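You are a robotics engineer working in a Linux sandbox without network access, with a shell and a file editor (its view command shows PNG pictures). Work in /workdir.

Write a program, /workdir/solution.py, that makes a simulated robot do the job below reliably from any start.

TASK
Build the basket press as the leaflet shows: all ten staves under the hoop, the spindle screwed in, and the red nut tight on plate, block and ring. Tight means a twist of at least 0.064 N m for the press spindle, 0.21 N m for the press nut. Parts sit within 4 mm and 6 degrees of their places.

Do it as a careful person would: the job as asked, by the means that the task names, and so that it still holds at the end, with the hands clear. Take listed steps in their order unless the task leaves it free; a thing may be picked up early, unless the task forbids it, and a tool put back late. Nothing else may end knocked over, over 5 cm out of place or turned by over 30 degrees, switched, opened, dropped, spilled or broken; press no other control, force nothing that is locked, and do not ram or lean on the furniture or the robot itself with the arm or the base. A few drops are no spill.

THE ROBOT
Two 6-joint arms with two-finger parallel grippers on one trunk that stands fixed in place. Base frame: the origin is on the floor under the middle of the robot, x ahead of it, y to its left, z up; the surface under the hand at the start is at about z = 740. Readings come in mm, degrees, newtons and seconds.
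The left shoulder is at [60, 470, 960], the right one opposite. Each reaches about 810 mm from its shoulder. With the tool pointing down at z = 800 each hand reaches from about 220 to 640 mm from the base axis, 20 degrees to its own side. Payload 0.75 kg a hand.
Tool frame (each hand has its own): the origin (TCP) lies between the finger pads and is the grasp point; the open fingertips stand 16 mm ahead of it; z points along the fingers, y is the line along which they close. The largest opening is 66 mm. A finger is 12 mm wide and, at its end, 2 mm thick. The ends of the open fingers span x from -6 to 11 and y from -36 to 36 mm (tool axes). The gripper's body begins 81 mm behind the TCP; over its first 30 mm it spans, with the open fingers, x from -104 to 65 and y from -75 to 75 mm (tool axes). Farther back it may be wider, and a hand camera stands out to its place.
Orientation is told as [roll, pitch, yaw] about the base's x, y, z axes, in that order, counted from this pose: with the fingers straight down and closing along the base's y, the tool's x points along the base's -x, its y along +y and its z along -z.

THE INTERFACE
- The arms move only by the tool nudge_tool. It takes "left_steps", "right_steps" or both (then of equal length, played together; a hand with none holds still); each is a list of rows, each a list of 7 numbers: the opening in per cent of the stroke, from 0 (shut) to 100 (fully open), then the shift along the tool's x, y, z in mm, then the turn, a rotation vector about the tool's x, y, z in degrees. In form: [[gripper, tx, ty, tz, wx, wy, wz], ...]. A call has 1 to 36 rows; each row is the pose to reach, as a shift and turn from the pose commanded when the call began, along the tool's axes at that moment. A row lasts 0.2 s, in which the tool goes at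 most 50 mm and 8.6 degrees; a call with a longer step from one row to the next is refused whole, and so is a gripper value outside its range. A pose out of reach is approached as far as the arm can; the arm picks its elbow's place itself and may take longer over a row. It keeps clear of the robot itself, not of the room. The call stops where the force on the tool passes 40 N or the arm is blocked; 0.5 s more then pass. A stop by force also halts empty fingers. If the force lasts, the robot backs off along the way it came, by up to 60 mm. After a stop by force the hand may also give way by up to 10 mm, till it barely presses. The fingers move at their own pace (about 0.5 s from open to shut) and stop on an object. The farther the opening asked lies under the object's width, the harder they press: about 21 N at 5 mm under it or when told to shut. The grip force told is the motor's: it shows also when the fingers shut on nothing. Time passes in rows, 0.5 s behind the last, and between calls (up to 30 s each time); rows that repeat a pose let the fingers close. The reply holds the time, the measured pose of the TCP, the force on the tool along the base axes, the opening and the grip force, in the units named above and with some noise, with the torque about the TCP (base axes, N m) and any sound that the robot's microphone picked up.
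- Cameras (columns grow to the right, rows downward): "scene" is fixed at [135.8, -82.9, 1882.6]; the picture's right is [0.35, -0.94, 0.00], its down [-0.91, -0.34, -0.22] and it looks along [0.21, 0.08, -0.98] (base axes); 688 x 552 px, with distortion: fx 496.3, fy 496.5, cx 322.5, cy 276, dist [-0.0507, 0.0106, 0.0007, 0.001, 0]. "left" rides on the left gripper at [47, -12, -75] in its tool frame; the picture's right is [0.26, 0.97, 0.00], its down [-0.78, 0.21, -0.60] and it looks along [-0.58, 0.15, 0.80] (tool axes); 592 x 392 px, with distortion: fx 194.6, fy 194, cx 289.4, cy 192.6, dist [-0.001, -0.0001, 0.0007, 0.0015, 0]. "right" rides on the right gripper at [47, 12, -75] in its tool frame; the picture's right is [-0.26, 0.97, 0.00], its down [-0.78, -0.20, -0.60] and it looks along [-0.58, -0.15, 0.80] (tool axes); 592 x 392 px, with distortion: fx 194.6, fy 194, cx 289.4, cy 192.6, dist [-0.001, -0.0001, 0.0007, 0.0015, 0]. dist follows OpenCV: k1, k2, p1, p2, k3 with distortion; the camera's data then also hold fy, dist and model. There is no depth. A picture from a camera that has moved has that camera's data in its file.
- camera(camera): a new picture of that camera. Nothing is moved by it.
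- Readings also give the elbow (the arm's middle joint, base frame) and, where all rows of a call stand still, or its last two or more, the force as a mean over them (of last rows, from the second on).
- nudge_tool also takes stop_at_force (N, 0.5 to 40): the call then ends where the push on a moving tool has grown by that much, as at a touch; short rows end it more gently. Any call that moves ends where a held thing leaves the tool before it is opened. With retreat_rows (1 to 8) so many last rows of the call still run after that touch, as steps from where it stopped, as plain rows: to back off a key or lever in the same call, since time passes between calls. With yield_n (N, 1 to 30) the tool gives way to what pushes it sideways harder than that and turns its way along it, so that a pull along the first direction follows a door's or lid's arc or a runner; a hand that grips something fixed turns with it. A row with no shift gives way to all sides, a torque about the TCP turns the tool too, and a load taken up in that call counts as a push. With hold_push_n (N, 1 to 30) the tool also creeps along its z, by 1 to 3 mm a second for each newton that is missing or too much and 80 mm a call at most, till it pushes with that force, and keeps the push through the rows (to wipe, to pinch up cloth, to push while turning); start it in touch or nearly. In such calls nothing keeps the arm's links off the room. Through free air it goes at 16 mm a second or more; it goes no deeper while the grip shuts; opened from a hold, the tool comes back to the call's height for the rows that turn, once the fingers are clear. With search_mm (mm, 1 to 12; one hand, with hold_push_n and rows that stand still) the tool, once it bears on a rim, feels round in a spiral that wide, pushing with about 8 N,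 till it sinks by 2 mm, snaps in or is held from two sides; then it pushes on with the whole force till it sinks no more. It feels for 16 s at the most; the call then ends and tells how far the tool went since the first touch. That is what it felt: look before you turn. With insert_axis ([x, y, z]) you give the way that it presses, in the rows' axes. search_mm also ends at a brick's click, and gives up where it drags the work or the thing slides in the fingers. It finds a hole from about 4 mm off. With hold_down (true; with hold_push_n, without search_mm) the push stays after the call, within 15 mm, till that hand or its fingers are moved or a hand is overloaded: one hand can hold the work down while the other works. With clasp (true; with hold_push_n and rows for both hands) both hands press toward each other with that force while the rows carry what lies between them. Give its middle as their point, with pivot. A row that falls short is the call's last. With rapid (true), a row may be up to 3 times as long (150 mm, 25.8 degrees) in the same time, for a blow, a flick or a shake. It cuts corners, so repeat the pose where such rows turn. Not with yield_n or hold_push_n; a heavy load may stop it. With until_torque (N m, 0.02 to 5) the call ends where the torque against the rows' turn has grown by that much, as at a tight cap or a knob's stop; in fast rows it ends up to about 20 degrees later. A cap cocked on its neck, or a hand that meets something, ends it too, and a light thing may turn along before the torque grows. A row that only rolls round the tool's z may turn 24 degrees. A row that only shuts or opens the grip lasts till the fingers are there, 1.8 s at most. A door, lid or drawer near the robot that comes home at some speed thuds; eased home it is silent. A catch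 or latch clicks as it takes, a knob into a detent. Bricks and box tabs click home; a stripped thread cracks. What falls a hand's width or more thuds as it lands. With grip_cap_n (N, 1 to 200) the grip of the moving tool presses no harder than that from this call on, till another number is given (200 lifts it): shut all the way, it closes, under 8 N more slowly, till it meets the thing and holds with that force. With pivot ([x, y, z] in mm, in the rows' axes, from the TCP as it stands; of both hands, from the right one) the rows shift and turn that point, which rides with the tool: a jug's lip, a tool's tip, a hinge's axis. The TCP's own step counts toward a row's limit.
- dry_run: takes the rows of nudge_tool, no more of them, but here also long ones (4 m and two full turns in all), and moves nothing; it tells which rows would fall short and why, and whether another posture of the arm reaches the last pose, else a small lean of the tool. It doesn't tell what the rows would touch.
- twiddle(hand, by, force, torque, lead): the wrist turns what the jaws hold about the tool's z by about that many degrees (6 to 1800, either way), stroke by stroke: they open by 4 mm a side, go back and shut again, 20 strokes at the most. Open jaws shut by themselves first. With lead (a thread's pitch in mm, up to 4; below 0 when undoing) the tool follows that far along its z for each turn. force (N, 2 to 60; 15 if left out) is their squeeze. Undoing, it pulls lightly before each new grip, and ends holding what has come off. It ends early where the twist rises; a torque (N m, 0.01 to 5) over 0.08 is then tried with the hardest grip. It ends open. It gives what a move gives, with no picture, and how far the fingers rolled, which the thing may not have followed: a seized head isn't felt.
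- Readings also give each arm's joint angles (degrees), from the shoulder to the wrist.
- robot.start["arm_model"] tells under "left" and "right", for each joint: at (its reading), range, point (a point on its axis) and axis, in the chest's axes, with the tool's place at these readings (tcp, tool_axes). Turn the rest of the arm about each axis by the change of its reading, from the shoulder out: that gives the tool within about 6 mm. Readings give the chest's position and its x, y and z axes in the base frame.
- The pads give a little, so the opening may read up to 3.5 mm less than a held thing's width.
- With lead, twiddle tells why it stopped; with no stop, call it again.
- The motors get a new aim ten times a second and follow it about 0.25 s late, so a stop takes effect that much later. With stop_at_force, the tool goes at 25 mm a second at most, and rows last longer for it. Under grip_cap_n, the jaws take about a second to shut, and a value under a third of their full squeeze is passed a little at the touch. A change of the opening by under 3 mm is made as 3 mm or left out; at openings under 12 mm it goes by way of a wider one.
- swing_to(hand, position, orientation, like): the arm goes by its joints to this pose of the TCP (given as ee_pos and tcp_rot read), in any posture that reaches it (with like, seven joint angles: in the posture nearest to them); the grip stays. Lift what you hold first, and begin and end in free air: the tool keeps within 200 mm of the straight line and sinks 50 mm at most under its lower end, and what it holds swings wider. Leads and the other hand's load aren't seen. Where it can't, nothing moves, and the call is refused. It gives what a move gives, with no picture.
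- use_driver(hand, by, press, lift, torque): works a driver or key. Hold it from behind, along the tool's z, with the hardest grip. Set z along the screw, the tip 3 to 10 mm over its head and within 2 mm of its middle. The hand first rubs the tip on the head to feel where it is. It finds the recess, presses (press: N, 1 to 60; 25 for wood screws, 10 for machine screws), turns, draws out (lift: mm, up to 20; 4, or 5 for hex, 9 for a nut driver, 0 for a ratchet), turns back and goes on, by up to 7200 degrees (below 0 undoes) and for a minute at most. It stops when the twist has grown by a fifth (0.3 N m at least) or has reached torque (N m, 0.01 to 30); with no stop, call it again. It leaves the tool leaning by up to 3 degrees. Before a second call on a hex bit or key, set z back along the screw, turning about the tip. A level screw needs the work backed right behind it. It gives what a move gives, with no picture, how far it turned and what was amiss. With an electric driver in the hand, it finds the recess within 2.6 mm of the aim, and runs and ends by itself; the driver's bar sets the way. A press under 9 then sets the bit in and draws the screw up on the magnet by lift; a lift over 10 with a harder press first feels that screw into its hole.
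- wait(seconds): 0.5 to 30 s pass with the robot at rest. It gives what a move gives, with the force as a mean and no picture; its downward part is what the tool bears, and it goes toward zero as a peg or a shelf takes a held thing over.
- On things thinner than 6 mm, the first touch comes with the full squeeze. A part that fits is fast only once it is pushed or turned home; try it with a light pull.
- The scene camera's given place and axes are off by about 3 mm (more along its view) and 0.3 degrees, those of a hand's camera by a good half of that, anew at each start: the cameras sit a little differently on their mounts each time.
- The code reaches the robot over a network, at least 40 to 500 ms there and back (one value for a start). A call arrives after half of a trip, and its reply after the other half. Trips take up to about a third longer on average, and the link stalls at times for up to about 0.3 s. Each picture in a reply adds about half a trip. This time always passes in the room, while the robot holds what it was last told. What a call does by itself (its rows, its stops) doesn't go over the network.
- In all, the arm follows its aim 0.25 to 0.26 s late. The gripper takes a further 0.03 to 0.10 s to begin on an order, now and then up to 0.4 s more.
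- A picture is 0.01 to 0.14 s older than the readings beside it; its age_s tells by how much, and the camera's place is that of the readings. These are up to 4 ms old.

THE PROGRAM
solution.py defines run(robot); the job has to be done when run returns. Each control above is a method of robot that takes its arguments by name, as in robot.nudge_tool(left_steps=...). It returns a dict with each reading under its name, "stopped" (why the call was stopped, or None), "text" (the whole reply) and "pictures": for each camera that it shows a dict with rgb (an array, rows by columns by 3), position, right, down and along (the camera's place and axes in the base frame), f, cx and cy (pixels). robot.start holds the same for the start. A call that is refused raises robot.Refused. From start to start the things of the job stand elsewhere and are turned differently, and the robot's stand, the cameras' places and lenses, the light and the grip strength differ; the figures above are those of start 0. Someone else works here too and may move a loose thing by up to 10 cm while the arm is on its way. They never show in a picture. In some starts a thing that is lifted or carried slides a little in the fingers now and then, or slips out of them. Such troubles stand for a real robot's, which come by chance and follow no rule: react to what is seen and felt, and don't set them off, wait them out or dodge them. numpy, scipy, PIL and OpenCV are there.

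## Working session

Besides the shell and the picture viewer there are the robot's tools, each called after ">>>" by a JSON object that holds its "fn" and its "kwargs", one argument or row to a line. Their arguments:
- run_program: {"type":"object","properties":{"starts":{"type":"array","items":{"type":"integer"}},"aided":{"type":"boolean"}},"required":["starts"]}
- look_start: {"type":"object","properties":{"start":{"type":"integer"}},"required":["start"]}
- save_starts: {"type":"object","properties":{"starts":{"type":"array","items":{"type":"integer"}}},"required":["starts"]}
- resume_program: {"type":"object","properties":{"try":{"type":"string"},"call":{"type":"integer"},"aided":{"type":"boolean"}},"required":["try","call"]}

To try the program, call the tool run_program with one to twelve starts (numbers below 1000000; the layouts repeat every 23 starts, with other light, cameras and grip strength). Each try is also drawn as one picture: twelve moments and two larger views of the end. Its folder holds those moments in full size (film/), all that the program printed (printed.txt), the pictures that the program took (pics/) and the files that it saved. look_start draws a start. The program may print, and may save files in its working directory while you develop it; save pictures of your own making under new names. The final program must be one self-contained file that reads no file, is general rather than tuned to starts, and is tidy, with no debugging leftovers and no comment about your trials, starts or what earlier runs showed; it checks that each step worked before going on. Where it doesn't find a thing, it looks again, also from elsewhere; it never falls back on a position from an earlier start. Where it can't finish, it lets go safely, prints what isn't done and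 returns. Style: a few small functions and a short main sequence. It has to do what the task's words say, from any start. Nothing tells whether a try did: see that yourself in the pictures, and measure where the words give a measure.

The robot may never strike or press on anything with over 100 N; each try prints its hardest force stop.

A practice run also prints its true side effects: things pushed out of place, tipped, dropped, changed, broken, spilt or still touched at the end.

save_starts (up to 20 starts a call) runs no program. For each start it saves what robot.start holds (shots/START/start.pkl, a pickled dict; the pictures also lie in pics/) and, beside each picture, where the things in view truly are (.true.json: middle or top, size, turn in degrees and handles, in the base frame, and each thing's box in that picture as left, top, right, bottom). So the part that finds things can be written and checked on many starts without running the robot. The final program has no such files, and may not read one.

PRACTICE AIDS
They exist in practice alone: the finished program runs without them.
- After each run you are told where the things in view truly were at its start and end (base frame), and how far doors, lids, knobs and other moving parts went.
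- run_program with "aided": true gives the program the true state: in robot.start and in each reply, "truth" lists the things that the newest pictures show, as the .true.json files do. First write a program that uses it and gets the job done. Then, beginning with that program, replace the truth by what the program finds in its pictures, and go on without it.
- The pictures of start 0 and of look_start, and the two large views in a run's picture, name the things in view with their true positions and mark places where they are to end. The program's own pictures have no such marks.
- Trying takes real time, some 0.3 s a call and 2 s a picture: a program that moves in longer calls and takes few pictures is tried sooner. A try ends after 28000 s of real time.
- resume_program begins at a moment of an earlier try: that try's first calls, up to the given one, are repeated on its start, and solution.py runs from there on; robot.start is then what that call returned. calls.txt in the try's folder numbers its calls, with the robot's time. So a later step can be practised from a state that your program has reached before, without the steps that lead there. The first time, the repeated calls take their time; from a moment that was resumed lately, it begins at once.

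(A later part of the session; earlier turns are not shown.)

```bash
cd /workdir && cat src/a_geometry.py src/b_models.py
```

```text
"""Builds the basket press: ten staves, hoop, spindle, plate, block, ring and nut.

Every part has a small solid model. A Kalman filter fits the models' edges to the
pictures and so learns both where things are and how each arm errs. A planner picks
hand, grip and path against the same models. Units: mm, radians, newtons.
"""
from collections import defaultdict, namedtuple
from contextlib import suppress
from functools import lru_cache
from itertools import islice, pairwise, product

import cv2
import numpy as np
from numpy import cos, pi, radians, sin
from numpy.linalg import norm
from scipy.fft import fft2, ifft2
from scipy.spatial import ConvexHull
from scipy.spatial.transform import Rotation

# ---------------------------------------------------------------- poses and kinematics

UP = np.array([0, 0, 1.])
DOWNWARD = np.diag([-1., 1, -1])
SHOULDER = {'left': np.array([60., 470, 960]), 'right': np.array([60., -470, 960])}
JOINT_SIGN = {'left': np.array([-1., 1, 1, -1, 1, -1]), 'right': np.ones(6)}
JOINT_AXIS = [2, 1, 1, 2, 1, 2]
JOINT_OFFSET = [(0, 0, 0), (0, 0, 0), (59.55, 0, 300), (0, 0, 200), (0, 0, 100), (0, 0, 105)]
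JOINT_LOW, JOINT_HIGH = radians([-120, -80, 26, -150, 10, -162]), radians([120, 67, 160, 150, 120, 162])
HAND_LENGTH = 199.75


def rot(axis, angle):
    c, s = cos(angle), sin(angle)
    return np.array([[[1, 0, 0], [0, c, -s], [0, s, c]], [[c, 0, s], [0, 1, 0], [-s, 0, c]],
                     [[c, -s, 0], [s, c, 0], [0, 0, 1]]][axis], float)


def pose(R=None, p=(0, 0, 0)):
    T = np.eye(4)
    T[:3, 3] = p
    if R is not None:
        T[:3, :3] = R
    return T


def flat(x, y, z, yaw=0.):
    return pose(rot(2, yaw), (x, y, z))


def twist(x):
    return pose(cv2.Rodrigues(np.array(x[3:], float))[0], x[:3])


def inv(T):
    return pose(T[:3, :3].T, -T[:3, :3].T @ T[:3, 3])


def tf(T, points):
    return np.asarray(points) @ T[:3, :3].T + T[:3, 3]


def shifted(T, by):
    return pose(T[:3, :3], T[:3, 3] + by)


def rotvec(R):
    return Rotation.from_matrix(R).as_rotvec()


def unit(v):
    return v / norm(v)


def heading(v):
    return np.arctan2(v[1], v[0])


def blend(A, B, s):
    turn = twist(np.r_[0, 0, 0, s * rotvec(A[:3, :3].T @ B[:3, :3])])
    return shifted(A @ turn, s * (B[:3, 3] - A[:3, 3]))


def leaning(azimuth, tilt, roll=0.):
    """Tool axes for fingers that lean by tilt from straight down toward azimuth."""
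    return rot(2, azimuth) @ rot(1, -tilt) @ DOWNWARD @ rot(2, roll)


def frames(side, q):
    """The six joint frames and, last, the tool frame."""
    out = [pose(p=SHOULDER[side])]
    for axis, offset, angle in zip(JOINT_AXIS, JOINT_OFFSET, q):
        out.append(out[-1] @ pose(rot(axis, angle), offset))
    return out[1:] + [out[-1] @ pose(p=(0, 0, HAND_LENGTH - 105))]


def fk(side, q):
    return frames(side, q)[-1]


def jacobian(side, q, point=None):
    chain = frames(side, q)
    point = chain[-1][:3, 3] if point is None else point
    axes = np.array([f[:3, a] for f, a in zip(chain, JOINT_AXIS)])
    return np.c_[np.cross(axes, point - np.array([f[:3, 3] for f in chain[:6]])), axes].T


def ik(side, T):
    """Joint angles for a tool pose, with elbow up and wrist bent forward; None if out of reach."""
    wrist = T[:3, 3] - HAND_LENGTH * T[:3, 2] - SHOULDER[side]
    upper, kink = norm(JOINT_OFFSET[2]), np.arctan2(JOINT_OFFSET[2][0], 300)
    c = (wrist @ wrist - upper ** 2 - 300 ** 2) / (600 * upper)
    if abs(c) > 1:
        return None
    bend = np.arccos(c)
    lift = np.arctan2(norm(wrist[:2]), wrist[2]) - np.arctan2(300 * sin(bend), upper + 300 * c) - kink
    M = (rot(2, heading(wrist)) @ rot(1, lift + bend + kink)).T @ T[:3, :3]
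    return np.array([heading(wrist), lift, bend + kink, heading(M[:, 2]), np.arccos(np.clip(M[2, 2], -1, 1)),
                     np.arctan2(M[2, 1], -M[2, 0])])


def gravity_load(side, q):
    """The torque of the arm's weight on each joint, in units of hand weight times metres."""
    chain = frames(side, q)
    load = np.zeros(6)
    for joints, centre, mass in ((2, chain[2][:3, 3], .87), (4, chain[4][:3, 3], 1.73), (6, tf(chain[5], (-21, 0, 0)), 1)):
        for j in range(joints):
            lever, axis = centre - chain[j][:3, 3], chain[j][:3, JOINT_AXIS[j]]
            load[j] += mass * (lever[0] * axis[1] - lever[1] * axis[0]) / 1000
    return load


# ---------------------------------------------------------------- solids

def line_points(a, b, spacing):
    return np.linspace(a, b, int(norm(np.subtract(b, a)) / spacing) + 2)


def circle_points(radius, z, n):
    a = np.linspace(0, 2 * pi, n + 1)
    return np.c_[radius * cos(a), radius * sin(a), np.full(n + 1, z)]


class Hull:
    """A convex solid. Its edges are polylines that may show in a picture."""

    def __init__(self, corners, edges=()):
        hull = ConvexHull(corners)
        self.planes, self.lines = np.unique(hull.equations.round(5), axis=0), list(edges)
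        ends = [hull.points[np.intersect1d(hull.simplices[i], hull.simplices[j])]
                for i, around in enumerate(hull.neighbors) for j in around
                if i < j and hull.equations[i, :3] @ hull.equations[j, :3] < .9999]
        self.cloud = np.vstack([line_points(a, b, 5) for a, b in ends])

    def distance(self, points):
        return (points @ self.planes[:, :3].T + self.planes[:, 3]).max(1)

    def hides(self, eye, points, pad):
        rate = (points - eye) @ self.planes[:, :3].T + 1e-9
        t = (pad - self.planes[:, :3] @ eye - self.planes[:, 3]) / rate
        return np.where(rate < 0, t, 0).max(1).clip(0) < np.where(rate > 0, t, 1).min(1).clip(None, 1)

    def edges(self, eye):
        return self.lines


def box(xs, ys, zs, bevel=None, T=np.eye(4)):
    """A box; with a bevel given, its edges are looked for in pictures, that far inside."""
    edges = []
    if bevel is not None:
        inner = tf(T, list(product(*[(a + bevel, b - bevel) for a, b in (xs, ys, zs)])))
        edges = [inner[[i, i + step]] for step in (1, 2, 4) for i in range(8) if not i & step]
    return Hull(tf(T, list(product(xs, ys, zs))), edges)


class Tube:
    """A cylinder along the z of T, with a bore. Rims are its circles (radius, z) that show."""

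    def __init__(self, radius, bottom, top, bore=0., rims=None, sides=True, T=np.eye(4)):
        self.radius, self.bottom, self.top, self.bore, self.sides = radius, bottom, top, bore, sides
        self.T, self.back = T, inv(T)
        radii = [radius, bore] if bore else [radius]
        self.rims = list(product(radii, (bottom, top))) if rims is None else rims
        levels = np.linspace(bottom, top, int((top - bottom) / 12) + 2)
        self.cloud = tf(T, np.vstack([circle_points(r, z, int(r) + 6) for r in radii for z in levels]))

    def distance(self, points):
        x, y, z = tf(self.back, points).T
        r = np.hypot(x, y)
        return np.max([r - self.radius, (self.bore or -1e3) - r, z - self.top, self.bottom - z], axis=0)

    def hides(self, eye, points, pad):
        eye = tf(self.back, eye)
        d = tf(self.back, points) - eye + 1e-9
        a, b = (d[:, :2] ** 2).sum(1), d[:, :2] @ eye[:2]
        root = np.sqrt((b * b - a * (eye[:2] @ eye[:2] - (self.radius + pad) ** 2)).clip(0))
        low, high = np.sort([(z - eye[2]) / d[:, 2] for z in (self.bottom - pad, self.top + pad)], axis=0)
        t0, t1 = np.maximum(low, (-b - root) / a).clip(0), np.minimum(high, (-b + root) / a).clip(None, 1)
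        widest = np.maximum(*[norm(eye[:2] + t[:, None] * d[:, :2], axis=1) for t in (t0, t1)])
        return (t0 < t1) & (widest > self.bore - pad)

    def edges(self, eye):
        eye = tf(self.back, eye)
        lines = [circle_points(r, z, 72) for r, z in self.rims]
        if self.sides and norm(eye[:2]) > self.radius:
            spread = np.arccos(self.radius / norm(eye[:2]))
            for a in heading(eye) + np.array([spread, -spread]):
                lines.append([(self.radius * cos(a), self.radius * sin(a), z) for z in (self.bottom, self.top)])
        return [tf(self.T, line) for line in lines]


class Body:
    """Solids that move as one."""

    def __init__(self, *solids):
        self.solids = solids
        self.cloud = np.vstack([s.cloud for s in solids])
        self.low, self.high = self.cloud.min(0), self.cloud.max(0)
        self.middle, self.radius = (self.low + self.high) / 2, norm(self.high - self.low) / 2

    def distance(self, points, limit):
        points = points[((points > self.low - limit) & (points < self.high + limit)).all(1)]
        return min(limit, *(s.distance(points).min() for s in self.solids)) if len(points) else limit
# ---------------------------------------------------------------- the parts (origin: middle of the foot)

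TABLE = 740.
FLOOR, COLLAR = 42., 60.          # heights above the table of the base's floor and of its pocket mouths
POCKET_RADIUS = 56.6
POCKETS = [flat(0, 0, 0, radians(a)) @ flat(POCKET_RADIUS, 0, FLOOR, pi / 2) for a in range(0, 360, 36)]
SLOTS = [flat(x, y, 10) for y in (-40, 40) for x in (-84, -42, 0, 42, 84)]


def outline(xs, ys, z, T=np.eye(4)):
    corners = tf(T, [(xs[0], ys[0], z), (xs[1], ys[0], z), (xs[1], ys[1], z), (xs[0], ys[1], z)])
    return [corners[[i - 1, i]] for i in range(4)]


def base_body():
    marks = outline((-85.5, -72.1), (-27.9, 27.9), FLOOR)
    for pocket in POCKETS:
        marks += outline((-15.07, 15.07), (-6.45, 6.45), COLLAR - FLOOR, pocket)
    return Body(Tube(92, 0, FLOOR, rims=[(5, FLOOR)], sides=False),
                Tube(100, 30, 58.5, 94.2, rims=[(100, 58.5), (94.2, 58.5)], sides=False),
                Tube(69, FLOOR, COLLAR, 47.5, rims=[], sides=False),
                Hull(list(product((-118, -90), (-5, 5), (33, 51))), marks),
                *[box((85, 110), (-13, 13), (0, 10), T=flat(0, 0, 0, radians(a))) for a in (0, 120, 240)])


def rack_body():
    dividers = [[(x + d, y - 5.8, 28), (x + d, y + 5.8, 28)] for x, d, y in product((-63, -21, 21, 63), (-6, 6), (-40, 40))]
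    return Body(Hull(list(product((-112, 112), (-65, 65), (0, 9))), dividers), box((-112, 112), (-65, 65), (0, 10), 0),
                *[box((-107.5, 107.5), (y - 4.1, y + 4.1), (10, 28), 0) for y in (-50, -30, 30, 50)])


def stave_body():
    loops = [outline((-14 + d, 14 - d), (-5 + d, 5 - d), z) for d, z in ((2.3, 0), (.15, 2.8), (.15, 97.2), (2.3, 100))]
    uprights = [np.array([low[0], high[0]]) for low, high in zip(loops[1], loops[2])]
    return Body(Hull(np.vstack(sum(loops, [])), sum(loops, uprights)))


def nut_body():
    across = pose(rot(1, pi / 2), (0, 0, 17.5))
    wings = [Tube(5, a, b, rims=[], T=across) for a, b in ((-40, -15), (15, 40))]
    balls = [Tube(7.3, a, b, rims=[], sides=False, T=across) for a, b in ((-53, -39), (39, 53))]
    return Body(Tube(15, 0, 26, 7, rims=[(14.7, .3), (15, 24.5), (13.6, 26), (7, 26)]), *wings, *balls)


def leaflet_body(left=208):
    face = np.array([(0, left, 0), (0, -208, 0), (145, -208, 265), (145, left, 265)])
    return Body(Hull(np.r_[face, face * (0, 1, 0) + (200, 0, 0)], [face[[i - 1, i]] for i in range(4)]))


BODIES = {
    'base': base_body(),
    'leaflet': leaflet_body(),
    'rack': rack_body(),
    'stave': stave_body(),
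    'hoop': Body(Tube(68.2, 0, 19, 64.5, rims=[(68.1, 0), (68.1, 19)]), Tube(68.2, 15, 19, 52.4, rims=[(52.4, 19)], sides=False)),
    'holder': Body(box((-31.5, 31.5), (-31.5, 31.5), (0, 6), 0), Tube(19.5, 6, 40, 8.5, rims=[(19.5, 6), (19.5, 40), (8.5, 40)])),
    'spindle': Body(Tube(6.7, 9, 142, rims=[(6.7, 9)]), Tube(4, 0, 9, rims=[(4, 0)]), Tube(5, 142, 146, rims=[(4.5, 146)], sides=False)),
    'plate': Body(Tube(46, 0, 12, 7.5, rims=[(46, 0), (46, 12)]), Tube(20.8, 12, 88, 7.5, rims=[(20.8, 12), (20.8, 86), (18.8, 88), (7.3, 88)])),
    'block': Body(Tube(26, 0, 22, 7.6, rims=[(25.6, .3), (25.4, 21.6), (8.3, 21.6)])),
    'ring': Body(Tube(18, 0, 10, 7.8, rims=[(17.8, .2), (17.6, 9.8), (9.8, 10), (7.8, 1)])),
    'nut': nut_body(),
}

# ---------------------------------------------------------------- the robot's shape

PAD, TIP = (-4, 10), 16           # the ends of the fingers along the tool's x and z
FINGER = np.array([*product(PAD, (0, 2.5), [TIP + .5]), (21, 2, -38), (21, 19, -38), *product((-23, 24), (2, 26), [-57])])
PALM = Body(box((-28, 28), (-78, 78), (-102, -69)), box((-109, -25), (-27, 27), (-135, -77)),
            box((25, 69), (-34, 34), (-108, -68)), box((-32, 32), (-40, 40), (-225, -100)))
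FOREARM = Body(box((-32, 32), (-36, 36), (-20, 300)))
UPPER_ARM = Body(box((-35, 75), (-45, 45), (0, 330)))


@lru_cache(None)
def fingers(opening):
    knuckle = np.array(list(product((-25, 29), (2, 27), (-70, -48))))
    return Body(*[Hull((part + (0, opening / 2, 0)) * (1, s, 1)) for part in (FINGER, knuckle) for s in (1, -1)])


def arm_bodies(side, q, opening, tool=None):
    chain = frames(side, q)
    tool = chain[-1] if tool is None else tool
    return [(fingers(round(opening)), tool), (PALM, tool), (FOREARM, chain[2]), (UPPER_ARM, chain[1])]
```

```bash
cd /workdir && cat src/c_vision.py
```

```text
# ---------------------------------------------------------------- what is known, and how well

# How far things may be off: mm along x, y, z, and degrees about them.
ON_TABLE, IN_HAND = (2.5, 2.5, .1, .05, .05, 2), (1.2, .3, 1.2, .5, 1.5, .5)
IN_SEAT = defaultdict(lambda: (.4, .4, .1, .2, .2, .3), stave=(.3, .3, .1, .8, .3, .4), hoop=(2, 2, .1, .2, .2, .3))


def adjoint(T):
    """Turns a small motion given in the frame T into one about the base's origin."""
    R = T[:3, :3]
    return np.block([[R, np.cross(T[:3, 3], R.T).T], [np.zeros((3, 3)), R]])


class Belief:
    """Mean and covariance of all the small errors."""

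    def __init__(self):
        self.x, self.P = np.zeros(0), np.zeros((0, 0))

    def add(self, size):
        self.x, self.P = np.pad(self.x, (0, size)), np.pad(self.P, (0, size))
        return np.arange(len(self.x) - size, len(self.x))

    def fade(self, index, sigma, keep=0.):
        """Keeps only that share of what was known of these errors."""
        factor = np.ones(len(self.x))
        factor[index] = keep
        self.x, self.P = self.x * factor, self.P * np.outer(factor, factor)
        self.loosen(index, np.sqrt(1 - keep ** 2) * sigma)

    def loosen(self, index, sigma):
        self.P = self.P.copy()
        self.P[index, index] += np.square(sigma)


class Frame:
    """A pose that is known up to a small error, alone or riding on a parent."""

    def __init__(self, belief):
        self.belief, self.index = belief, belief.add(6)
        self.parent = self.pivot = self.rest = None

    def put(self, T, sigma, parent=None, pivot=None):
        """Sets the pose within the parent; sigma (mm, degrees) counts in the frame pivot."""
        self.parent, self.pivot = parent, T if pivot is None else pivot
        self.rest = inv(self.pivot) @ T
        self.belief.fade(self.index, np.r_[sigma[:3], radians(sigma[3:])])

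    def local(self):
        return self.pivot @ twist(self.belief.x[self.index]) @ self.rest

    def pose(self):
        return self.parent.pose() @ self.local() if self.parent else self.local()

    def motion(self):
        """How this frame moves with each error."""
        M = self.parent.motion() if self.parent else np.zeros((6, len(self.belief.x)))
        M[:, self.index] += adjoint(self.pose() @ inv(self.rest))
        return M


class Thing(Frame):
    """Something on the table, in a hand, or standing by its depth in a parent thing."""

    def __init__(self, belief, kind):
        super().__init__(belief)
        self.kind, self.body, self.depth = kind, BODIES[kind], 0.

    def loosen(self, scale):
        """Allows for its having moved a little in the ways that its support lets it."""
        sigma = IN_HAND if isinstance(self.parent, Linkage) else IN_SEAT[self.kind] if self.parent else ON_TABLE
        self.belief.loosen(self.index, scale * np.r_[sigma[:3], radians(sigma[3:])])


class Linkage:
    """Where a hand truly is: joints have offsets, bend under load and have play."""
    SIGMA = radians([.4, .5, .6, 1.2, 2, 1.5, .2, .3, 8, 8, 25, .4, .4, .4])
    STRAY = np.r_[.5, .5, .5, radians([.25, .25, .3])]

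    def __init__(self, belief, side, q):
        self.belief, self.side, self.q = belief, side, q
        self.index, self.stray = belief.add(14), belief.add(6)
        belief.fade(self.index, self.SIGMA)
        belief.fade(self.stray, self.STRAY)

    def note(self, q):
        self.belief.fade(self.stray, self.STRAY, np.exp(-norm(q - self.q) / .8))
        self.q = q

    def loosen(self, scale):
        """Allows for the hand having moved within the wrist's play."""
        self.belief.loosen(self.stray, scale * self.STRAY)

    def doubt(self, q):
        """How unsure the hand's place is at these readings."""
        A = (jacobian(self.side, q) * np.c_[[1, 1, 1, 100, 100, 100]]) @ self.basis(q)
        return np.trace(A @ self.belief.P[np.ix_(self.index, self.index)] @ A.T) ** .5

    def basis(self, q):
        load = gravity_load(self.side, q)
        return np.c_[np.eye(6), np.diag(load)[:, 1:], np.diag(np.tanh(load / [1, 1, 1, .01, .01, .004]))[:, 3:]]

    def pose(self, q=None):
        q, x = self.q if q is None else q, self.belief.x
        wrist = pose(p=(0, 0, -HAND_LENGTH))
        return fk(self.side, q + self.basis(q) @ x[self.index]) @ wrist @ twist(x[self.stray]) @ inv(wrist)

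    def motion(self):
        M = np.zeros((6, len(self.belief.x)))
        M[:, self.index] = jacobian(self.side, self.q, np.zeros(3)) @ self.basis(self.q)
        M[:, self.stray] = adjoint(self.pose() @ pose(p=(0, 0, -HAND_LENGTH)))
        return M

    def solve(self, T):
        """The joint readings at which the tool truly stands at T, or None."""
        q = ik(self.side, T @ inv(self.pose()) @ fk(self.side, self.q))
        q = ik(self.side, T) if q is None else q
        for _ in range(2):
            if q is not None:
                q = ik(self.side, T @ inv(self.pose(q)) @ fk(self.side, q))
        return q if q is not None and (q > JOINT_LOW).all() and (q < JOINT_HIGH).all() else None


# ---------------------------------------------------------------- pictures

def camera_pose(picture):
    axes = np.array([picture['right'], picture['down'], picture['along']]).T
    return pose(Rotation.from_matrix(axes).as_matrix(), picture['position'])


Fit = namedtuple('Fit', 'share count surprise uv normal offset found owner')


class View:
    """One picture, with the frame of its camera, the things about, and each arm's joints and opening."""

    def __init__(self, picture, camera, things, stances):
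        self.picture, self.camera, self.things, self.stances = picture, camera, things, stances
        self.last, self.tag = None, picture.get('tag', ('s', 0))  #dbg
        self.image = cv2.GaussianBlur(picture['rgb'].astype(np.float32), (0, 0), .6)

    def eye(self):
        link = self.camera.parent
        return link.pose(self.stances[link][0]) @ self.camera.local() if link else self.camera.pose()

    def occluders(self):
        found = [(thing.body, thing.pose(), thing) for thing in self.things]
        for link, (q, opening) in self.stances.items():
            bodies = arm_bodies(link.side, q, opening, link.pose(q))
            found += [(body, T, link) for body, T in bodies[:1 if link is self.camera.parent else None]]
        return found

    def project(self, points, C):
        p, local = self.picture, tf(inv(C), points)
        x, y = (local[..., i] / np.maximum(local[..., 2], 1.) for i in (0, 1))
        k1, k2, p1, p2, _ = p['dist']
        r = np.minimum(x * x + y * y, 4)
        radial = 1 + k1 * r + k2 * r * r
        return np.stack([p['f'] * (x * radial + 2 * p1 * x * y + p2 * (r + 2 * x * x)) + p['cx'],
                         p['fy'] * (y * radial + p1 * (r + 2 * y * y) + 2 * p2 * x * y) + p['cy']], -1)

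    def inside(self, uv, margin=3):
        return ((uv > margin) & (uv < np.array(self.image.shape[1::-1]) - 1 - margin)).all(-1)

    def sample(self, uv, image=None):
        maps = uv.reshape(len(uv), -1, 2).astype(np.float32)
        image = self.image if image is None else image
        return cv2.remap(image, maps, None, cv2.INTER_CUBIC, borderMode=cv2.BORDER_REPLICATE).reshape(*uv.shape[:-1], -1)

    def pieces(self, body, T, C, length=7):
        """Short pieces of the edges that the body doesn't hide itself: three points each, in its frame."""
        eye, out = tf(inv(T), C[:3, 3]), [np.zeros((0, 3, 3))]
        for line in (line for solid in body.solids for line in solid.edges(eye)):
            line = np.linspace(*line, 13) if len(line) == 2 else line
            uv = self.project(tf(T, line), C)
            shown = self.inside(uv, -60)
            run = np.cumsum([0, *norm(np.diff(uv, axis=0), axis=1) * (shown[1:] & shown[:-1])])
            if run[-1] > 2:
                n = int(np.clip(run[-1] / length + .5, 1, 60))
                at = (np.arange(n)[:, None] + .5) / n * run[-1] + np.array([-.28, 0, .28]) * min(run[-1] / n, 10)
                out.append(np.stack([np.interp(at, run, line[:, i]) for i in range(3)], -1))
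        out = np.vstack(out)
        return out[~np.any([s.hides(eye, out[:, 1], -.6) for s in body.solids], axis=0)]

    def in_sight(self, points, C, screens):
        eye, seen = C[:3, 3], self.inside(self.project(points, C))
        for body, T, owner in screens:
            ray, to = points - eye, tf(T, body.middle) - eye
            along = (ray @ to / (ray * ray).sum(1)).clip(0, 1)
            near = seen & (norm(along[:, None] * ray - to, axis=1) < body.radius + 2)
            if near.any():
                pad = .8 if isinstance(owner, Linkage) else -.3
                hidden = [s.hides(tf(inv(T), eye), tf(inv(T), points[near]), pad) for s in body.solids]
                seen[near] = ~np.any(hidden, axis=0)
        return seen

    def visible(self, thing, C, screens):
        """The middles and the pixels of the thing's pieces that nothing hides."""
        T = thing.pose()
        points = tf(T, self.pieces(thing.body, T, C))
        uv = self.project(points, C)
        length = norm(uv[:, 2] - uv[:, 0], axis=1)
        keep = self.in_sight(points[:, 1], C, [s for s in screens if s[2] is not thing]) & (length < 10)
        return points[keep, 1], uv[keep]

    def edgelets(self, things):
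        """Pixels, normals, sensitivity to every error, scale (px per mm) and owner of the visible pieces."""
        C, moved, screens, out = self.camera.pose(), self.camera.motion(), self.occluders(), []
        for k, thing in enumerate(things):
            middle, uv = self.visible(thing, C, screens)
            normal = (uv[:, 2] - uv[:, 0])[:, ::-1] * [1, -1]
            normal /= norm(normal, axis=1, keepdims=True)
            pull = ((self.project(middle[:, None] + .01 * np.eye(3), C) - uv[:, 1:2]) * normal[:, None]).sum(2) / .01
            H = np.c_[pull, np.cross(middle, pull)] @ (thing.motion() - moved)
            out.append((uv, normal, H, norm(pull, axis=1), np.full(len(uv), k)))
        return [np.concatenate(column) for column in zip(*out)]

    def contrast(self, uv, normal, reach):
        """Offsets across each piece, and the colour step there as a multiple of the least that counts."""
        s = np.arange(-reach - .5, reach + .6, .5)
        colour = self.sample(uv[:, :, None] + s[:, None] * normal[:, None, None]).mean(1)
        return s[1:-1], norm(colour[:, 2:] - colour[:, :-2], axis=2) / (3 + .025 * colour[:, 1:-1].mean(2))

    def search(self, uv, normal, A, rng):
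        """The errors, in units of sigma, under which the most pieces fall on edges."""
        power, V = np.linalg.eigh(A.T @ A / len(A))
        wide = power > max([.06, *power[-9:-8]])
        if not wide.any():
            return np.zeros(A.shape[1])
        B, V = A @ V[:, wide], V[:, wide].T
        reach = int(np.clip(3.5 * np.percentile(norm(B, axis=1), 90), 3, 40))
        step = self.contrast(uv, normal, reach)[1]
        step = step / (step + 2.5)
        step = (step - cv2.blur(step, (17, 1))).astype(np.float32)
        rows, pixel = np.arange(len(A)), 1 / np.sqrt(power[wide])
        swarm = np.r_[np.zeros((1, len(V))), rng.normal(size=(2500, len(V))) * 1.3]
        for blur, kept in ((1.2, 60), (1, 30), (.7, 15), (.4, 8), (.2, 1)):
            at = np.rint(2 * (swarm @ B.T + reach)).astype(int).clip(0, 4 * reach)
            score = cv2.GaussianBlur(step, (11, 1), 2 * blur)[rows, at].sum(1) - .2 * (swarm ** 2).sum(1)
            best = swarm[np.argsort(-score)[:kept]]
            jitter = np.minimum(pixel * 1.2 * blur, .5)
            swarm = np.r_[best, best[rng.integers(kept, size=700)] + rng.normal(size=(700, len(V))) * jitter]
        return best[0] @ V

    def peaks(self, uv, normal):
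        """For each piece the offset and strength of the nearest edge."""
        s, step = self.contrast(uv, normal, 3)
        before, here, after = step[:, :-2], step[:, 1:-1], step[:, 2:]
        merit = np.where((here >= before) & (here > after), np.sqrt(here) * np.exp(-s[1:-1] ** 2 / 3), 0)
        rows, i = np.arange(len(uv)), merit.argmax(1)
        a, b, c = before[rows, i], here[rows, i], after[rows, i]
        return s[i + 1] + (.25 * (c - a) / np.maximum(2 * b - a - c, 1e-6)).clip(-.3, .3), b * (merit[rows, i] > 0)

    def fit(self, things, least=.5, commit=True):
        """Fits the things' edges. Returns the share of them found, and learns from them if that is enough."""
        link = self.camera.parent
        if link is None:
            return self.adjust(things, least, commit)
        now = link.q
        link.note(self.stances[link][0])
        share = self.adjust(things, least, commit)
        link.note(now)
        return share

    def adjust(self, things, least, commit):
        belief = self.camera.belief
        self.last = None  #dbg
        start, rng = belief.x, np.random.default_rng(0)
        uv, normal, H, scale, owner = self.edgelets(things)
        if len(uv) < 6:
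            return None
        used = np.flatnonzero(abs(H).max(0) > 1e-6)
        values, vectors = np.linalg.eigh(belief.P[np.ix_(used, used)] * np.outer(*[abs(H[:, used]).max(0)] * 2))
        vectors, values = vectors[:, values > 1e-6], values[values > 1e-6]
        root = belief.P[:, used] @ (abs(H[:, used]).max(0)[:, None] * vectors / np.sqrt(values))
        z = self.search(uv, normal, H @ root, rng)
        for _ in range(3):
            belief.x = start + root @ z
            uv, normal, H, scale, owner = self.edgelets(things)
            if len(uv) < 6:
                belief.x = start
                return None
            offset, strength = self.peaks(uv, normal)
            A, left, spread = H @ root, offset, np.hypot(.3, .2 * scale)
            wanted = offset + A @ z
            for _ in range(4):
                weight = strength ** 2 / (strength ** 2 + 3) / (1 + (left / (1.5 * spread)) ** 2) ** 2 / (1.5 * spread) ** 2
                information = np.eye(len(z)) + A.T @ (weight[:, None] * A)
                z = np.linalg.solve(information, A.T @ (weight * wanted))
                left = wanted - A @ z
        found = (strength > 1) & (abs(left) < 2 * spread)
        self.last = Fit(found.mean(), found.sum(), norm(z), uv[:, 1], normal, offset, found, owner)
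        belief.x = start
        if found.mean() >= least and commit:
            belief.x = start + root @ z
            belief.P = belief.P - root @ (np.eye(len(z)) - np.linalg.inv(information)) @ root.T
        return found.mean()


def fit_all(views, things, least=.5):
    """Fits the things in several pictures, the clearest first. Returns the share of their edges found."""
    if len(views) > 1:
        trials = [(view.last.count * share ** 3, view) for view in views if (share := view.fit(things, commit=False))]
        views = [view for _, view in sorted(trials, key=lambda trial: -trial[0])]
    found = [view.last.found for view in views if view.fit(things, least) is not None]
    return sum(map(sum, found)) / (sum(map(len, found)) + 5)


def refit(views, things, loose):
    """As fit_all, but takes the loose frames to have moved where that explains clearly more edges."""
    belief, best = things[0].belief, (-1,)
    x, P = belief.x, belief.P
    tried = []  #dbg
    for scale in (0, 2, 5) if loose else (0,):
        belief.x, belief.P = x, P
        for frame in loose:
            frame.loosen(scale)
        share = fit_all(views, things)
        tried.append('%.2f' % share)  #dbg
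        if share > best[0] + .08:
            best = share, belief.x, belief.P
            tried[-1] += '*'  #dbg
        if best[0] > .72:
            break
    share, belief.x, belief.P = best
    say('    fit', things[0].kind, len(things), *tried, *[v.last and '%s%d:%.2f/%d' % (v.tag[0][0], v.tag[1], v.last.share, len(v.last.found)) for v in views])  #dbg
    return share
```

```bash
cd /workdir && cat src/d_robot.py src/e_travel.py
```

```text
# ---------------------------------------------------------------- the robot

OPEN = 66.
NOWHERE = flat(5000, 0, TABLE)


class Trouble(Exception):
    """A step did not go as planned."""


def sag(side, q):
    """How far each joint hangs off its command, and the half width of its friction band around that."""
    middle = radians(gravity_load(side, q) * [0, .79, .52, 4.3, 3.3, 8])
    return middle, radians([.16, .27, .38, .18, .3, .18]) + [0, .5 * abs(middle[1]), 0, 0, 0, 0]


class Arm:
    """Commands one arm so that its soft joints come to rest at the readings that are wanted."""

    def __init__(self, cell, side):
        self.cell, self.side, self.held, self.opening = cell, side, None, OPEN
        start = cell.robot.start
        self.link = Linkage(cell.belief, side, np.zeros(6))
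        self.read(start)
        self.mount = inv(self.told(start)) @ camera_pose(start['pictures'][side])
        self.camera = Frame(cell.belief)
        self.camera.put(self.mount, (1, 1, 1.5, .12, .12, .12), self.link)
        self.guess_aim()

    @property
    def q(self):
        return self.link.q

    def told(self, reply):
        turn = Rotation.from_euler('xyz', reply[self.side + '_tcp_rot'], degrees=True)
        return pose(turn.as_matrix() @ DOWNWARD, reply[self.side + '_ee_pos'])

    def read(self, reply):
        """Takes in the readings; the tool's pose sharpens the rounded joint angles."""
        q = radians(np.delete(reply[self.side + '_joint angles'], 2)) * JOINT_SIGN[self.side]
        T, F = self.told(reply), fk(self.side, q)
        weight = np.r_[[1 / 130] * 3, 1, 1, 1]
        A, miss = jacobian(self.side, q) * weight[:, None], np.r_[T[:3, 3] - F[:3, 3], rotvec(T[:3, :3] @ F[:3, :3].T)]
        self.link.note(q + np.linalg.solve(A.T @ A + np.eye(6), A.T @ (miss * weight)))
        self.width, self.force = reply[self.side + '_gripper_width'], np.array(reply[self.side + '_contact_force'])
        self.torque = reply[self.side + '_wrist_torque']  #dbg

    def guess_aim(self):
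        self.aim, self.play = self.q - sag(self.side, self.q)[0], np.zeros(6)

    def send(self, poses, **options):
        """Commands these poses in turn. Returns whether the torque given as a limit ended the move."""
        for i in range(0, len(poses), 36):
            rows = [inv(fk(self.side, self.aim)) @ T for T in poses[i:i + 36]]
            rows = [[self.opening / OPEN * 100, *T[:3, 3].tolist(), *np.degrees(rotvec(T[:3, :3])).round(5).tolist()]
                    for T in rows]
            stopped = self.cell.nudge(**{self.side + '_steps': rows}, **options)
            aim = ik(self.side, poses[i + len(rows) - 1])
            if stopped or aim is None:
                self.guess_aim()
                if stopped and 'torque grew' in stopped:
                    return True
                raise Trouble(f'the {self.side} arm stopped: {stopped or "out of reach"}')
            self.aim = aim
        return False

    def grip(self, opening, **options):
        self.opening = min(opening, OPEN)
        self.send([fk(self.side, self.aim)] * 3, **options)

    def shift(self, by):
        """Shifts the command alone, to take back a push."""
        if norm(by) > 2:
            self.send([shifted(fk(self.side, self.aim), by)])

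    def follow(self, path, **options):
        """Passes these joint readings, each joint led by its friction in the way that it moves."""
        before, play, poses = self.q, self.play, [fk(self.side, self.aim)]
        for last, q in zip([before, *path], path):
            middle, band = sag(self.side, q)
            play = np.clip(play + 10 * (q - last), -band, band)
            A, B = poses[-1], fk(self.side, q - middle + play)
            n = int(max(norm(B[:3, 3] - A[:3, 3]) / 45, norm(rotvec(A[:3, :3].T @ B[:3, :3])) / .14)) + 1
            poses += [blend(A, B, (i + 1) / n) for i in range(n)]
        if self.send(poses[1:], **options):
            return True
        self.play = np.where(abs(self.q - before) > .008, play, np.clip(self.aim + middle - self.q, -band, band))
        return False

    def trace(self, poses, **options):
        """Takes the tool through these true poses."""
        path = [self.link.solve(T) for T in poses]
        if any(q is None for q in path):
            raise Trouble(f'a place is out of the {self.side} arm\'s reach')
        return self.follow(path, **options)

    def line(self, T, step=10):
        A = self.link.pose()
        n = int(max(norm(T[:3, 3] - A[:3, 3]) / step, norm(rotvec(A[:3, :3].T @ T[:3, :3])) / .06)) + 1
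        self.trace([blend(A, T, (i + 1) / n) for i in range(n)])

    def slide(self, point, shift):
        """Moves a point that rides with the hand by a small shift, without turning the command."""
        before, aim, play, rng = self.q, self.aim, self.play, np.random.default_rng(0)
        effect = jacobian(self.side, before, point)[:3]
        cause, band = np.linalg.inv(jacobian(self.side, aim))[:, :3], sag(self.side, before)[1]
        poses, gone = [fk(self.side, aim)], np.zeros(3)
        for move in np.linspace(gone, shift, int(norm(shift) / 3) + 3)[1:]:
            best = want = move - gone
            for spread in (6, 3, 1.5, .7, .3, .1):
                shifts = np.r_[[best, 0 * best], best + rng.normal(size=(300, 3)) * spread]
                led = shifts @ cause.T + play
                result = (led - np.clip(led, -band, band)) @ effect.T
                i = ((((result - want) * [1, 1, .4]) ** 2).sum(1) + .002 * ((shifts - want) ** 2).sum(1)).argmin()
                best = shifts[i]
            gone, play = gone + result[i], np.clip(led[i], -band, band)
            poses.append(shifted(poses[-1], best))
        self.send(poses[1:])
        moved, led = self.q - before, self.aim - aim
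        self.play = np.where((abs(moved) > .0015) & (moved * led > 0), np.sign(moved) * band,
                             np.clip(self.play + led - moved, -band, band))

    def settle(self, point, goal, tolerance=.5):
        """Brings a point, given in the tool's frame, to the goal, going by the readings."""
        for _ in range(3):
            at = tf(self.link.pose(), point)
            if norm((goal - at) * [1, 1, .4]) > tolerance:
                self.slide(at, goal - at)


class Cell:
    """The robot, the things on its table, and what is known about them."""

    def __init__(self, robot):
        self.robot, self.belief, self.things, self.fitted, self.fences = robot, Belief(), [], [], []
        self.arms = [Arm(self, side) for side in SHOULDER]
        self.overhead = Frame(self.belief)
        self.overhead.put(camera_pose(robot.start['pictures']['scene']), (2.5, 2.5, 5, .25, .25, .25))

    def other(self, arm):
        return self.arms[arm is self.arms[0]]

    def add(self, kind, parent=None, local=NOWHERE, depth=0.):
        """A new thing: far away until it is found, or in its place in a parent."""
        thing = Thing(self.belief, kind)
        thing.put(local, np.multiply(IN_SEAT[kind], .5), parent)
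        thing.depth = depth
        self.things.append(thing)
        return thing

    def the(self, kind):
        return next(thing for thing in self.things if thing.kind == kind)

    def kit(self, thing):
        return [thing] + [t for t in self.things if t.parent is thing]

    def standing(self):
        return [t for t in self.things if not isinstance(t.parent, Linkage)]

    def nudge(self, **arguments):
        reply = self.robot.nudge_tool(**arguments)
        for arm in self.arms:
            arm.read(reply)
        return reply['stopped']

    def view(self, arm=None, picture=None):
        """A new picture from that arm's camera, or from the scene camera."""
        if picture is None:
            name = arm.side if arm else 'scene'
            picture = self.robot.camera(camera=name)['pictures'][name]
            q = ik(arm.side, camera_pose(picture) @ inv(arm.mount)) if arm else None
            if q is not None and abs(q - arm.q).max() < .1:
                arm.link.note(q)
        return View(picture, arm.camera if arm else self.overhead, self.things, {a.link: (a.q, a.width) for a in self.arms})
# ---------------------------------------------------------------- moving through free air

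def leave(cell, arm):
    """Draws the hand out into the open, unless it is there."""
    space, T = Space(cell, arm), arm.link.pose()
    if space.gap(arm.q, arm.width) < ROOMY - 5:
        out = space.way_out(T, arm.width)
        say('  leave', arm.side, out)  #dbg
        if out is None:
            arm.slide(T[:3, 3], 45 * UP)
        else:
            arm.line(shifted(T, out), 15)


def travel(cell, arm, q):
    if abs(q - arm.q).max() > .04:
        leave(cell, arm)
        path = Space(cell, arm).route(arm.q, q)
        if path is None:
            raise Trouble(f'no free way for the {arm.side} arm')
        arm.follow(path)


def park(cell, arm):
    travel(cell, arm, REST[arm.side])
    if not arm.held and arm.opening < OPEN:
        arm.grip(OPEN)


def approach(cell, arm, T, shortest):
    """Swings the hand to where a straight move leads to T. Returns the direction back from there."""
    out = Space(cell, arm).way_out(T, arm.width, shortest)
    say('  approach', arm.side, out)  #dbg
    if out is None:
        raise Trouble(f'no room for the {arm.side} hand')
    travel(cell, arm, arm.link.solve(shifted(T, out)))
    return unit(out)


def post(cell, arm, things, postures=None):
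    """Sends a free hand to where it can watch the things, clear of the other arm's postures. Returns it in a list."""
    q = None if arm.held else vantage(cell, arm, things, postures)
    if q is None or Space(cell, arm).route(arm.q, q) is None:
        return []
    travel(cell, arm, q)
    return [arm]


def inspect(cell, things):
    """A close picture of the things, in a list, from the nearest free hand that can get one."""
    for arm in cell.arms:
        park(cell, arm)
    for arm in sorted(cell.arms, key=lambda arm: norm(things[0].pose()[:3, 3] - SHOULDER[arm.side])):
        if post(cell, arm, things):
            return [cell.view(arm)]
    return []
```

```bash
cd /workdir && cat src/e_plan.py
```

```text
# ---------------------------------------------------------------- free space

ROOMY = 18.                       # the least gap kept while swinging
REST = {side: ik(side, pose(leaning(0, 0), (270, y, 1090))) for side, y in (('left', 400), ('right', -400))}


def joint_path(stops):
    """Even steps through these joint readings, none of which takes the hand much over 30 mm."""
    reached = np.cumsum([0, *norm(np.diff(stops, axis=0) * [650, 650, 500, 260, 300, 230], axis=1) + 1e-6])
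    at = np.linspace(0, reached[-1], int(reached[-1] / 30) + 2)[1:]
    return np.array([np.interp(at, reached, angles) for angles in np.transpose(stops)]).T


class Space:
    """What one arm has to keep clear of: things, fences, and the other arm as it stands or in the postures given."""

    def __init__(self, cell, arm, postures=None, without=(), loaded=True):
        self.arm, other = arm, cell.other(arm)
        solids = [(t.body, t.pose(), 0) for t in cell.things if t is not arm.held and t not in without]
        solids += [(b, T, 0) for b, T in cell.fences]
        for q in [other.q] if postures is None else postures:
            solids += [(b, T, 12) for b, T in arm_bodies(other.side, q, other.opening, other.link.pose(q))]
        self.solids = [(b, inv(T), tf(T, b.cloud), pad) for b, T, pad in solids]
        self.centres = np.array([tf(T, b.middle) for b, T, _ in solids])
        self.radii = np.array([b.radius + pad for b, _, pad in solids])
        self.load = [(arm.held.body, arm.held.local())] if arm.held and loaded else []

    def gap(self, q, opening, gap=ROOMY):
        """The least gap at these joint readings, up to the one given."""
        tool = self.arm.link.pose(q)
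        for body, T in arm_bodies(self.arm.side, q, opening, tool) + [(b, tool @ T) for b, T in self.load]:
            cloud, back = tf(T, body.cloud), inv(T)
            gap = min(gap, cloud[:, 2].min() - TABLE)
            for i in np.flatnonzero(norm(self.centres - tf(T, body.middle), axis=1) < self.radii + body.radius + gap):
                other, to_other, points, pad = self.solids[i]
                gap = min(other.distance(tf(to_other, cloud), gap + pad), body.distance(tf(back, points), gap + pad)) - pad
        return gap

    def way_out(self, T, opening, shortest=36):
        """The straight shift that takes the hand from T into the open with most room to spare, or None."""
        q = self.arm.link.solve(T)
        if q is None:
            return None
        floor, home = min(self.gap(q, opening) - .7, 4), heading(SHOULDER[self.arm.side] - T[:3, 3])
        ways = [UP, -T[:3, 2]] + [rot(2, home + radians(a)) @ rot(1, radians(t)) @ UP
                                  for t, a in product((25, 55, 80), (0, 50, -50, 100, -100, 180))]
        best, least = None, np.inf
        for k, way in enumerate(ways):
            cost = 60. * (k > 1)
            for length in (6, 12, 24, 36, 50, 65, 80, 100, 120, 145):
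                q = self.arm.link.solve(shifted(T, length * way))
                gap = -np.inf if q is None else self.gap(q, opening)
                cost += (ROOMY - gap) ** 2 + 10
                if gap < floor or cost > least:
                    break
                total = cost + 20 * (ROOMY - gap) ** 2
                if gap > 9 and length >= shortest and total < least:
                    best, least = length * way, total
        return best

    def crowding(self, path, floor, limit):
        """What a path costs for its length and for gaps that don't grow from floor at its ends up to 40 mm."""
        cost = len(path) / 4
        for i, q in enumerate(path):
            need = min(floor + 4 * min(i, len(path) - 1 - i), 40)
            gap = self.gap(q, self.arm.width, need)
            cost += (need - gap) ** 2 / max(gap, 1)
            if gap < min(floor, 4) or cost > limit:
                return np.inf
        return cost

    def route(self, a, b):
        """Joint readings that lead through free air from a to b, or None."""
        floor = min(self.gap(q, self.arm.width) for q in (a, b)) - 1.5
        raised, rest = np.array([0, -1., 0, 0, 0, 0]), REST[self.arm.side]
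        best, least = None, np.inf
        for via, (i, j) in product(([], [rest]), sorted(product((0, .15, .35), repeat=2), key=sum)):
            path = joint_path([a, a + i * raised, *via, b + j * raised, b])
            cost = self.crowding(path, floor, least)
            best, least = (path, cost) if cost < least else (best, least)
            if least < len(path) / 4 + 2:
                break
        return best


# ---------------------------------------------------------------- grips

Grip = namedtuple('Grip', 'tool width spread cost')


def pinch(azimuth, tilt, low, level, y=0.):
    """Tool pose whose finger ends reach down to low and lie squarely on the part's axis at the height level."""
    slope, rise, R = np.tan(abs(tilt)) + 1e-6, level - low, leaning(azimuth, tilt)
    behind, ahead = min(rise * slope, 14), np.clip(min(rise / slope, 14 / cos(tilt) - rise * slope), 0, 14)
    forward = np.copysign(1, tilt) * np.array([cos(azimuth), sin(azimuth), 0])
    return pose(R, (0, y, low) - forward * (ahead - behind) / 2 - R @ (PAD[int(tilt >= 0)], 0, TIP))


def family(width, spread, low, level, cost=0., azimuth=0, y=0., tilts=range(-60, 81, 10)):
    """Grips that differ in tilt; a positive tilt keeps the camera under the fingers, where it sees the part."""
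    return [Grip(pinch(radians(azimuth), radians(t), low, level, y), width, spread, cost + ((t - 20) / 25) ** 2 + 2 * (t < 0))
            for t in tilts]


GRIPS = {
    'stave': [g for low, level, cost in ((78, 89, 0), (86, 93, 1), (90, 95, 3))
              for g in family(10, 20, low, level, cost) + family(28, 36, low, level, cost + 1, 90)],
    'hoop': [g for y in (60.3, -60.3) for g in family(16, 26, 3, 15, y=y)],
    'spindle': family(13.4, 30, 118, 132, tilts=range(0, 81, 10)),
    'plate': family(41.6, 56, 62, 75) + family(41.6, 56, 73, 81, 1),
    'block': family(52, OPEN, 5, 13),
    'ring': family(36, 50, 3, 7),
    'nut': [g for a in range(-40, 41, 20) for g in family(30, 44, 5, 14, (a / 40) ** 2, a, tilts=range(-20, 71, 10))],
}
PASSING_GRIPS = family(13.4, 30, 58, 68, tilts=(40, 50, 60, 70))      # these leave the spindle's top to the other hand
SYMMETRY = {'stave': 2, 'nut': 2}


def evenly(count):
    """Angles round the circle, each at no cost."""
    return {2 * pi * i / count: 0 for i in range(count)}


# ---------------------------------------------------------------- choosing hand and grip

class Seat(namedtuple('Seat', 'parent local angles mouth drops sweep', defaults=[0])):
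    """A place for a part, at local on parent or on the table, that takes it at any of the angles (at their cost).

    The part meets it from the height mouth on, may be let go at one of the heights drops,
    and is given a first clockwise sweep if it is to be screwed.
    """

    def pose(self, height=0., angle=0.):
        return (self.parent.pose() if self.parent else np.eye(4)) @ self.local @ flat(0, 0, height, angle)

    def height(self, thing):
        return (inv(self.pose()) @ thing.pose())[2, 3]


End = namedtuple('End', 'cost choice poses')
Plan = namedtuple('Plan', 'cost arm grip take give')
CLEAR_RAY = rot(1, radians(-13)) @ UP      # where a hand camera looks past its fingers
HOVER = 14.                       # how high over the mouth a part arrives


def strain(q):
    """How awkward a posture is: elbow nearly straight, wrist nearly straight, or a joint near its stop."""
    if q is None or (q < JOINT_LOW).any() or (q > JOINT_HIGH).any():
        return np.inf
    near = np.maximum(radians(20) - np.minimum(q - JOINT_LOW, JOINT_HIGH - q), 0)
    return (near ** 3).sum() / radians(8) ** 3 + (q[3] / radians(70)) ** 2


def cramp(gap):
    return np.inf if gap < 1.2 else (max(0, 7 - gap) / 2) ** 2


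def takes(things, grip):
    for thing in things:
        T = thing.pose()
        for angle in evenly(SYMMETRY.get(thing.kind, 24)):
            tool = T @ flat(0, 0, 0, angle) @ grip.tool
            yield End(0, (thing, angle), [tool, shifted(tool, (thing.depth + 8) * UP)])


def gives(seat, grip):
    T = seat.pose()
    for (angle, cost), drop in product(seat.angles.items(), seat.drops):
        stages = (drop, angle), (seat.mouth + HOVER, angle), (drop, angle - seat.sweep)
        poses = [T @ flat(0, 0, *stage) @ grip.tool for stage in stages[:3 if seat.sweep else 2]]
        yield End(cost + (drop - seat.drops[0]) / 5, (angle, drop), poses)


def rated(arm, ends):
    """The ends within reach, with their strain added, the easiest first."""
    bias = inv(arm.link.pose(REST[arm.side])) @ fk(arm.side, REST[arm.side])
    ends = [e._replace(cost=e.cost + max(strain(ik(arm.side, T @ bias)) for T in e.poses)) for e in ends]
    return sorted((e for e in ends if e.cost < np.inf), key=lambda e: e.cost)


def roomiest(space, grip, ends, limit):
    """Of rated ends the best once the gaps count too; its cost is infinite if none stays under limit."""
    best = End(np.inf, None, [])
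    for end in ends:
        if end.cost >= min(limit, best.cost):
            break
        postures = [space.arm.link.solve(T) for T in end.poses]
        if all(q is not None for q in postures):
            cost = end.cost + cramp(min(space.gap(q, grip.spread) for q in postures))
            if cost < min(limit, best.cost) and space.way_out(end.poses[0], grip.spread) is not None:
                best = end._replace(cost=cost)
    return best


def choose(cell, things, seat, grips, arms):
    """The best plan to take one of the things and put it on the seat. Either may be left out."""
    free, options = [End(0, None, [])], []
    for arm, grip in product(arms, grips):
        giving = rated(arm, gives(seat, grip)) if seat else free
        taking = giving and (rated(arm, takes(things, grip)) if things else free)
        if taking:
            options.append(Plan(grip.cost + taking[0].cost + giving[0].cost, arm, grip, taking, giving))
    best, spaces = Plan(60., None, None, None, None), {}
    for arm in arms:
        other = cell.other(arm)
        parked = [REST[other.side]]
        spaces[arm] = Space(cell, arm, None if other.held else parked), Space(cell, arm, parked, things)
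    for bound, arm, grip, taking, giving in sorted(options, key=lambda plan: plan.cost):
        if bound >= best.cost:
            break
        room = best.cost - grip.cost
        give = roomiest(spaces[arm][1], grip, giving, room - taking[0].cost) if seat else free[0]
        take = roomiest(spaces[arm][0], grip, taking, room - give.cost) if things else free[0]
        if take.cost + give.cost < room:
            best = Plan(grip.cost + take.cost + give.cost, arm, grip, take, give)
    return best


def viewpoints(space, target, distances, rolls=(0,)):
    """Easy postures in the open from which the arm's camera looks at the target."""
    arm = space.arm
    for turn, tilt, distance, roll in product(range(-45, 46, 15), (15, 35, 55, 70), distances, rolls):
        R = leaning(heading(target - SHOULDER[arm.side]) + radians(turn), radians(tilt), radians(roll))
        q = arm.link.solve(pose(R, target - R @ (distance * CLEAR_RAY + arm.mount[:3, 3])))
        if strain(q) < 6 and space.gap(q, OPEN, 30) > 29:
            yield q


def vantage(cell, arm, things, postures=None):
    """The posture in which the arm's camera sees most edges of the things, or None."""
    view = cell.view(arm, cell.robot.start['pictures'][arm.side])

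    def seen(q):
        view.stances[arm.link] = q, OPEN
        return sum(np.sqrt(len(view.visible(thing, view.eye(), view.occluders())[0])) for thing in things)

    target = tf(things[0].pose(), things[0].body.middle)
    return max(viewpoints(Space(cell, arm, postures), target, (200, 260, 340, 450)), key=seen, default=None)
```

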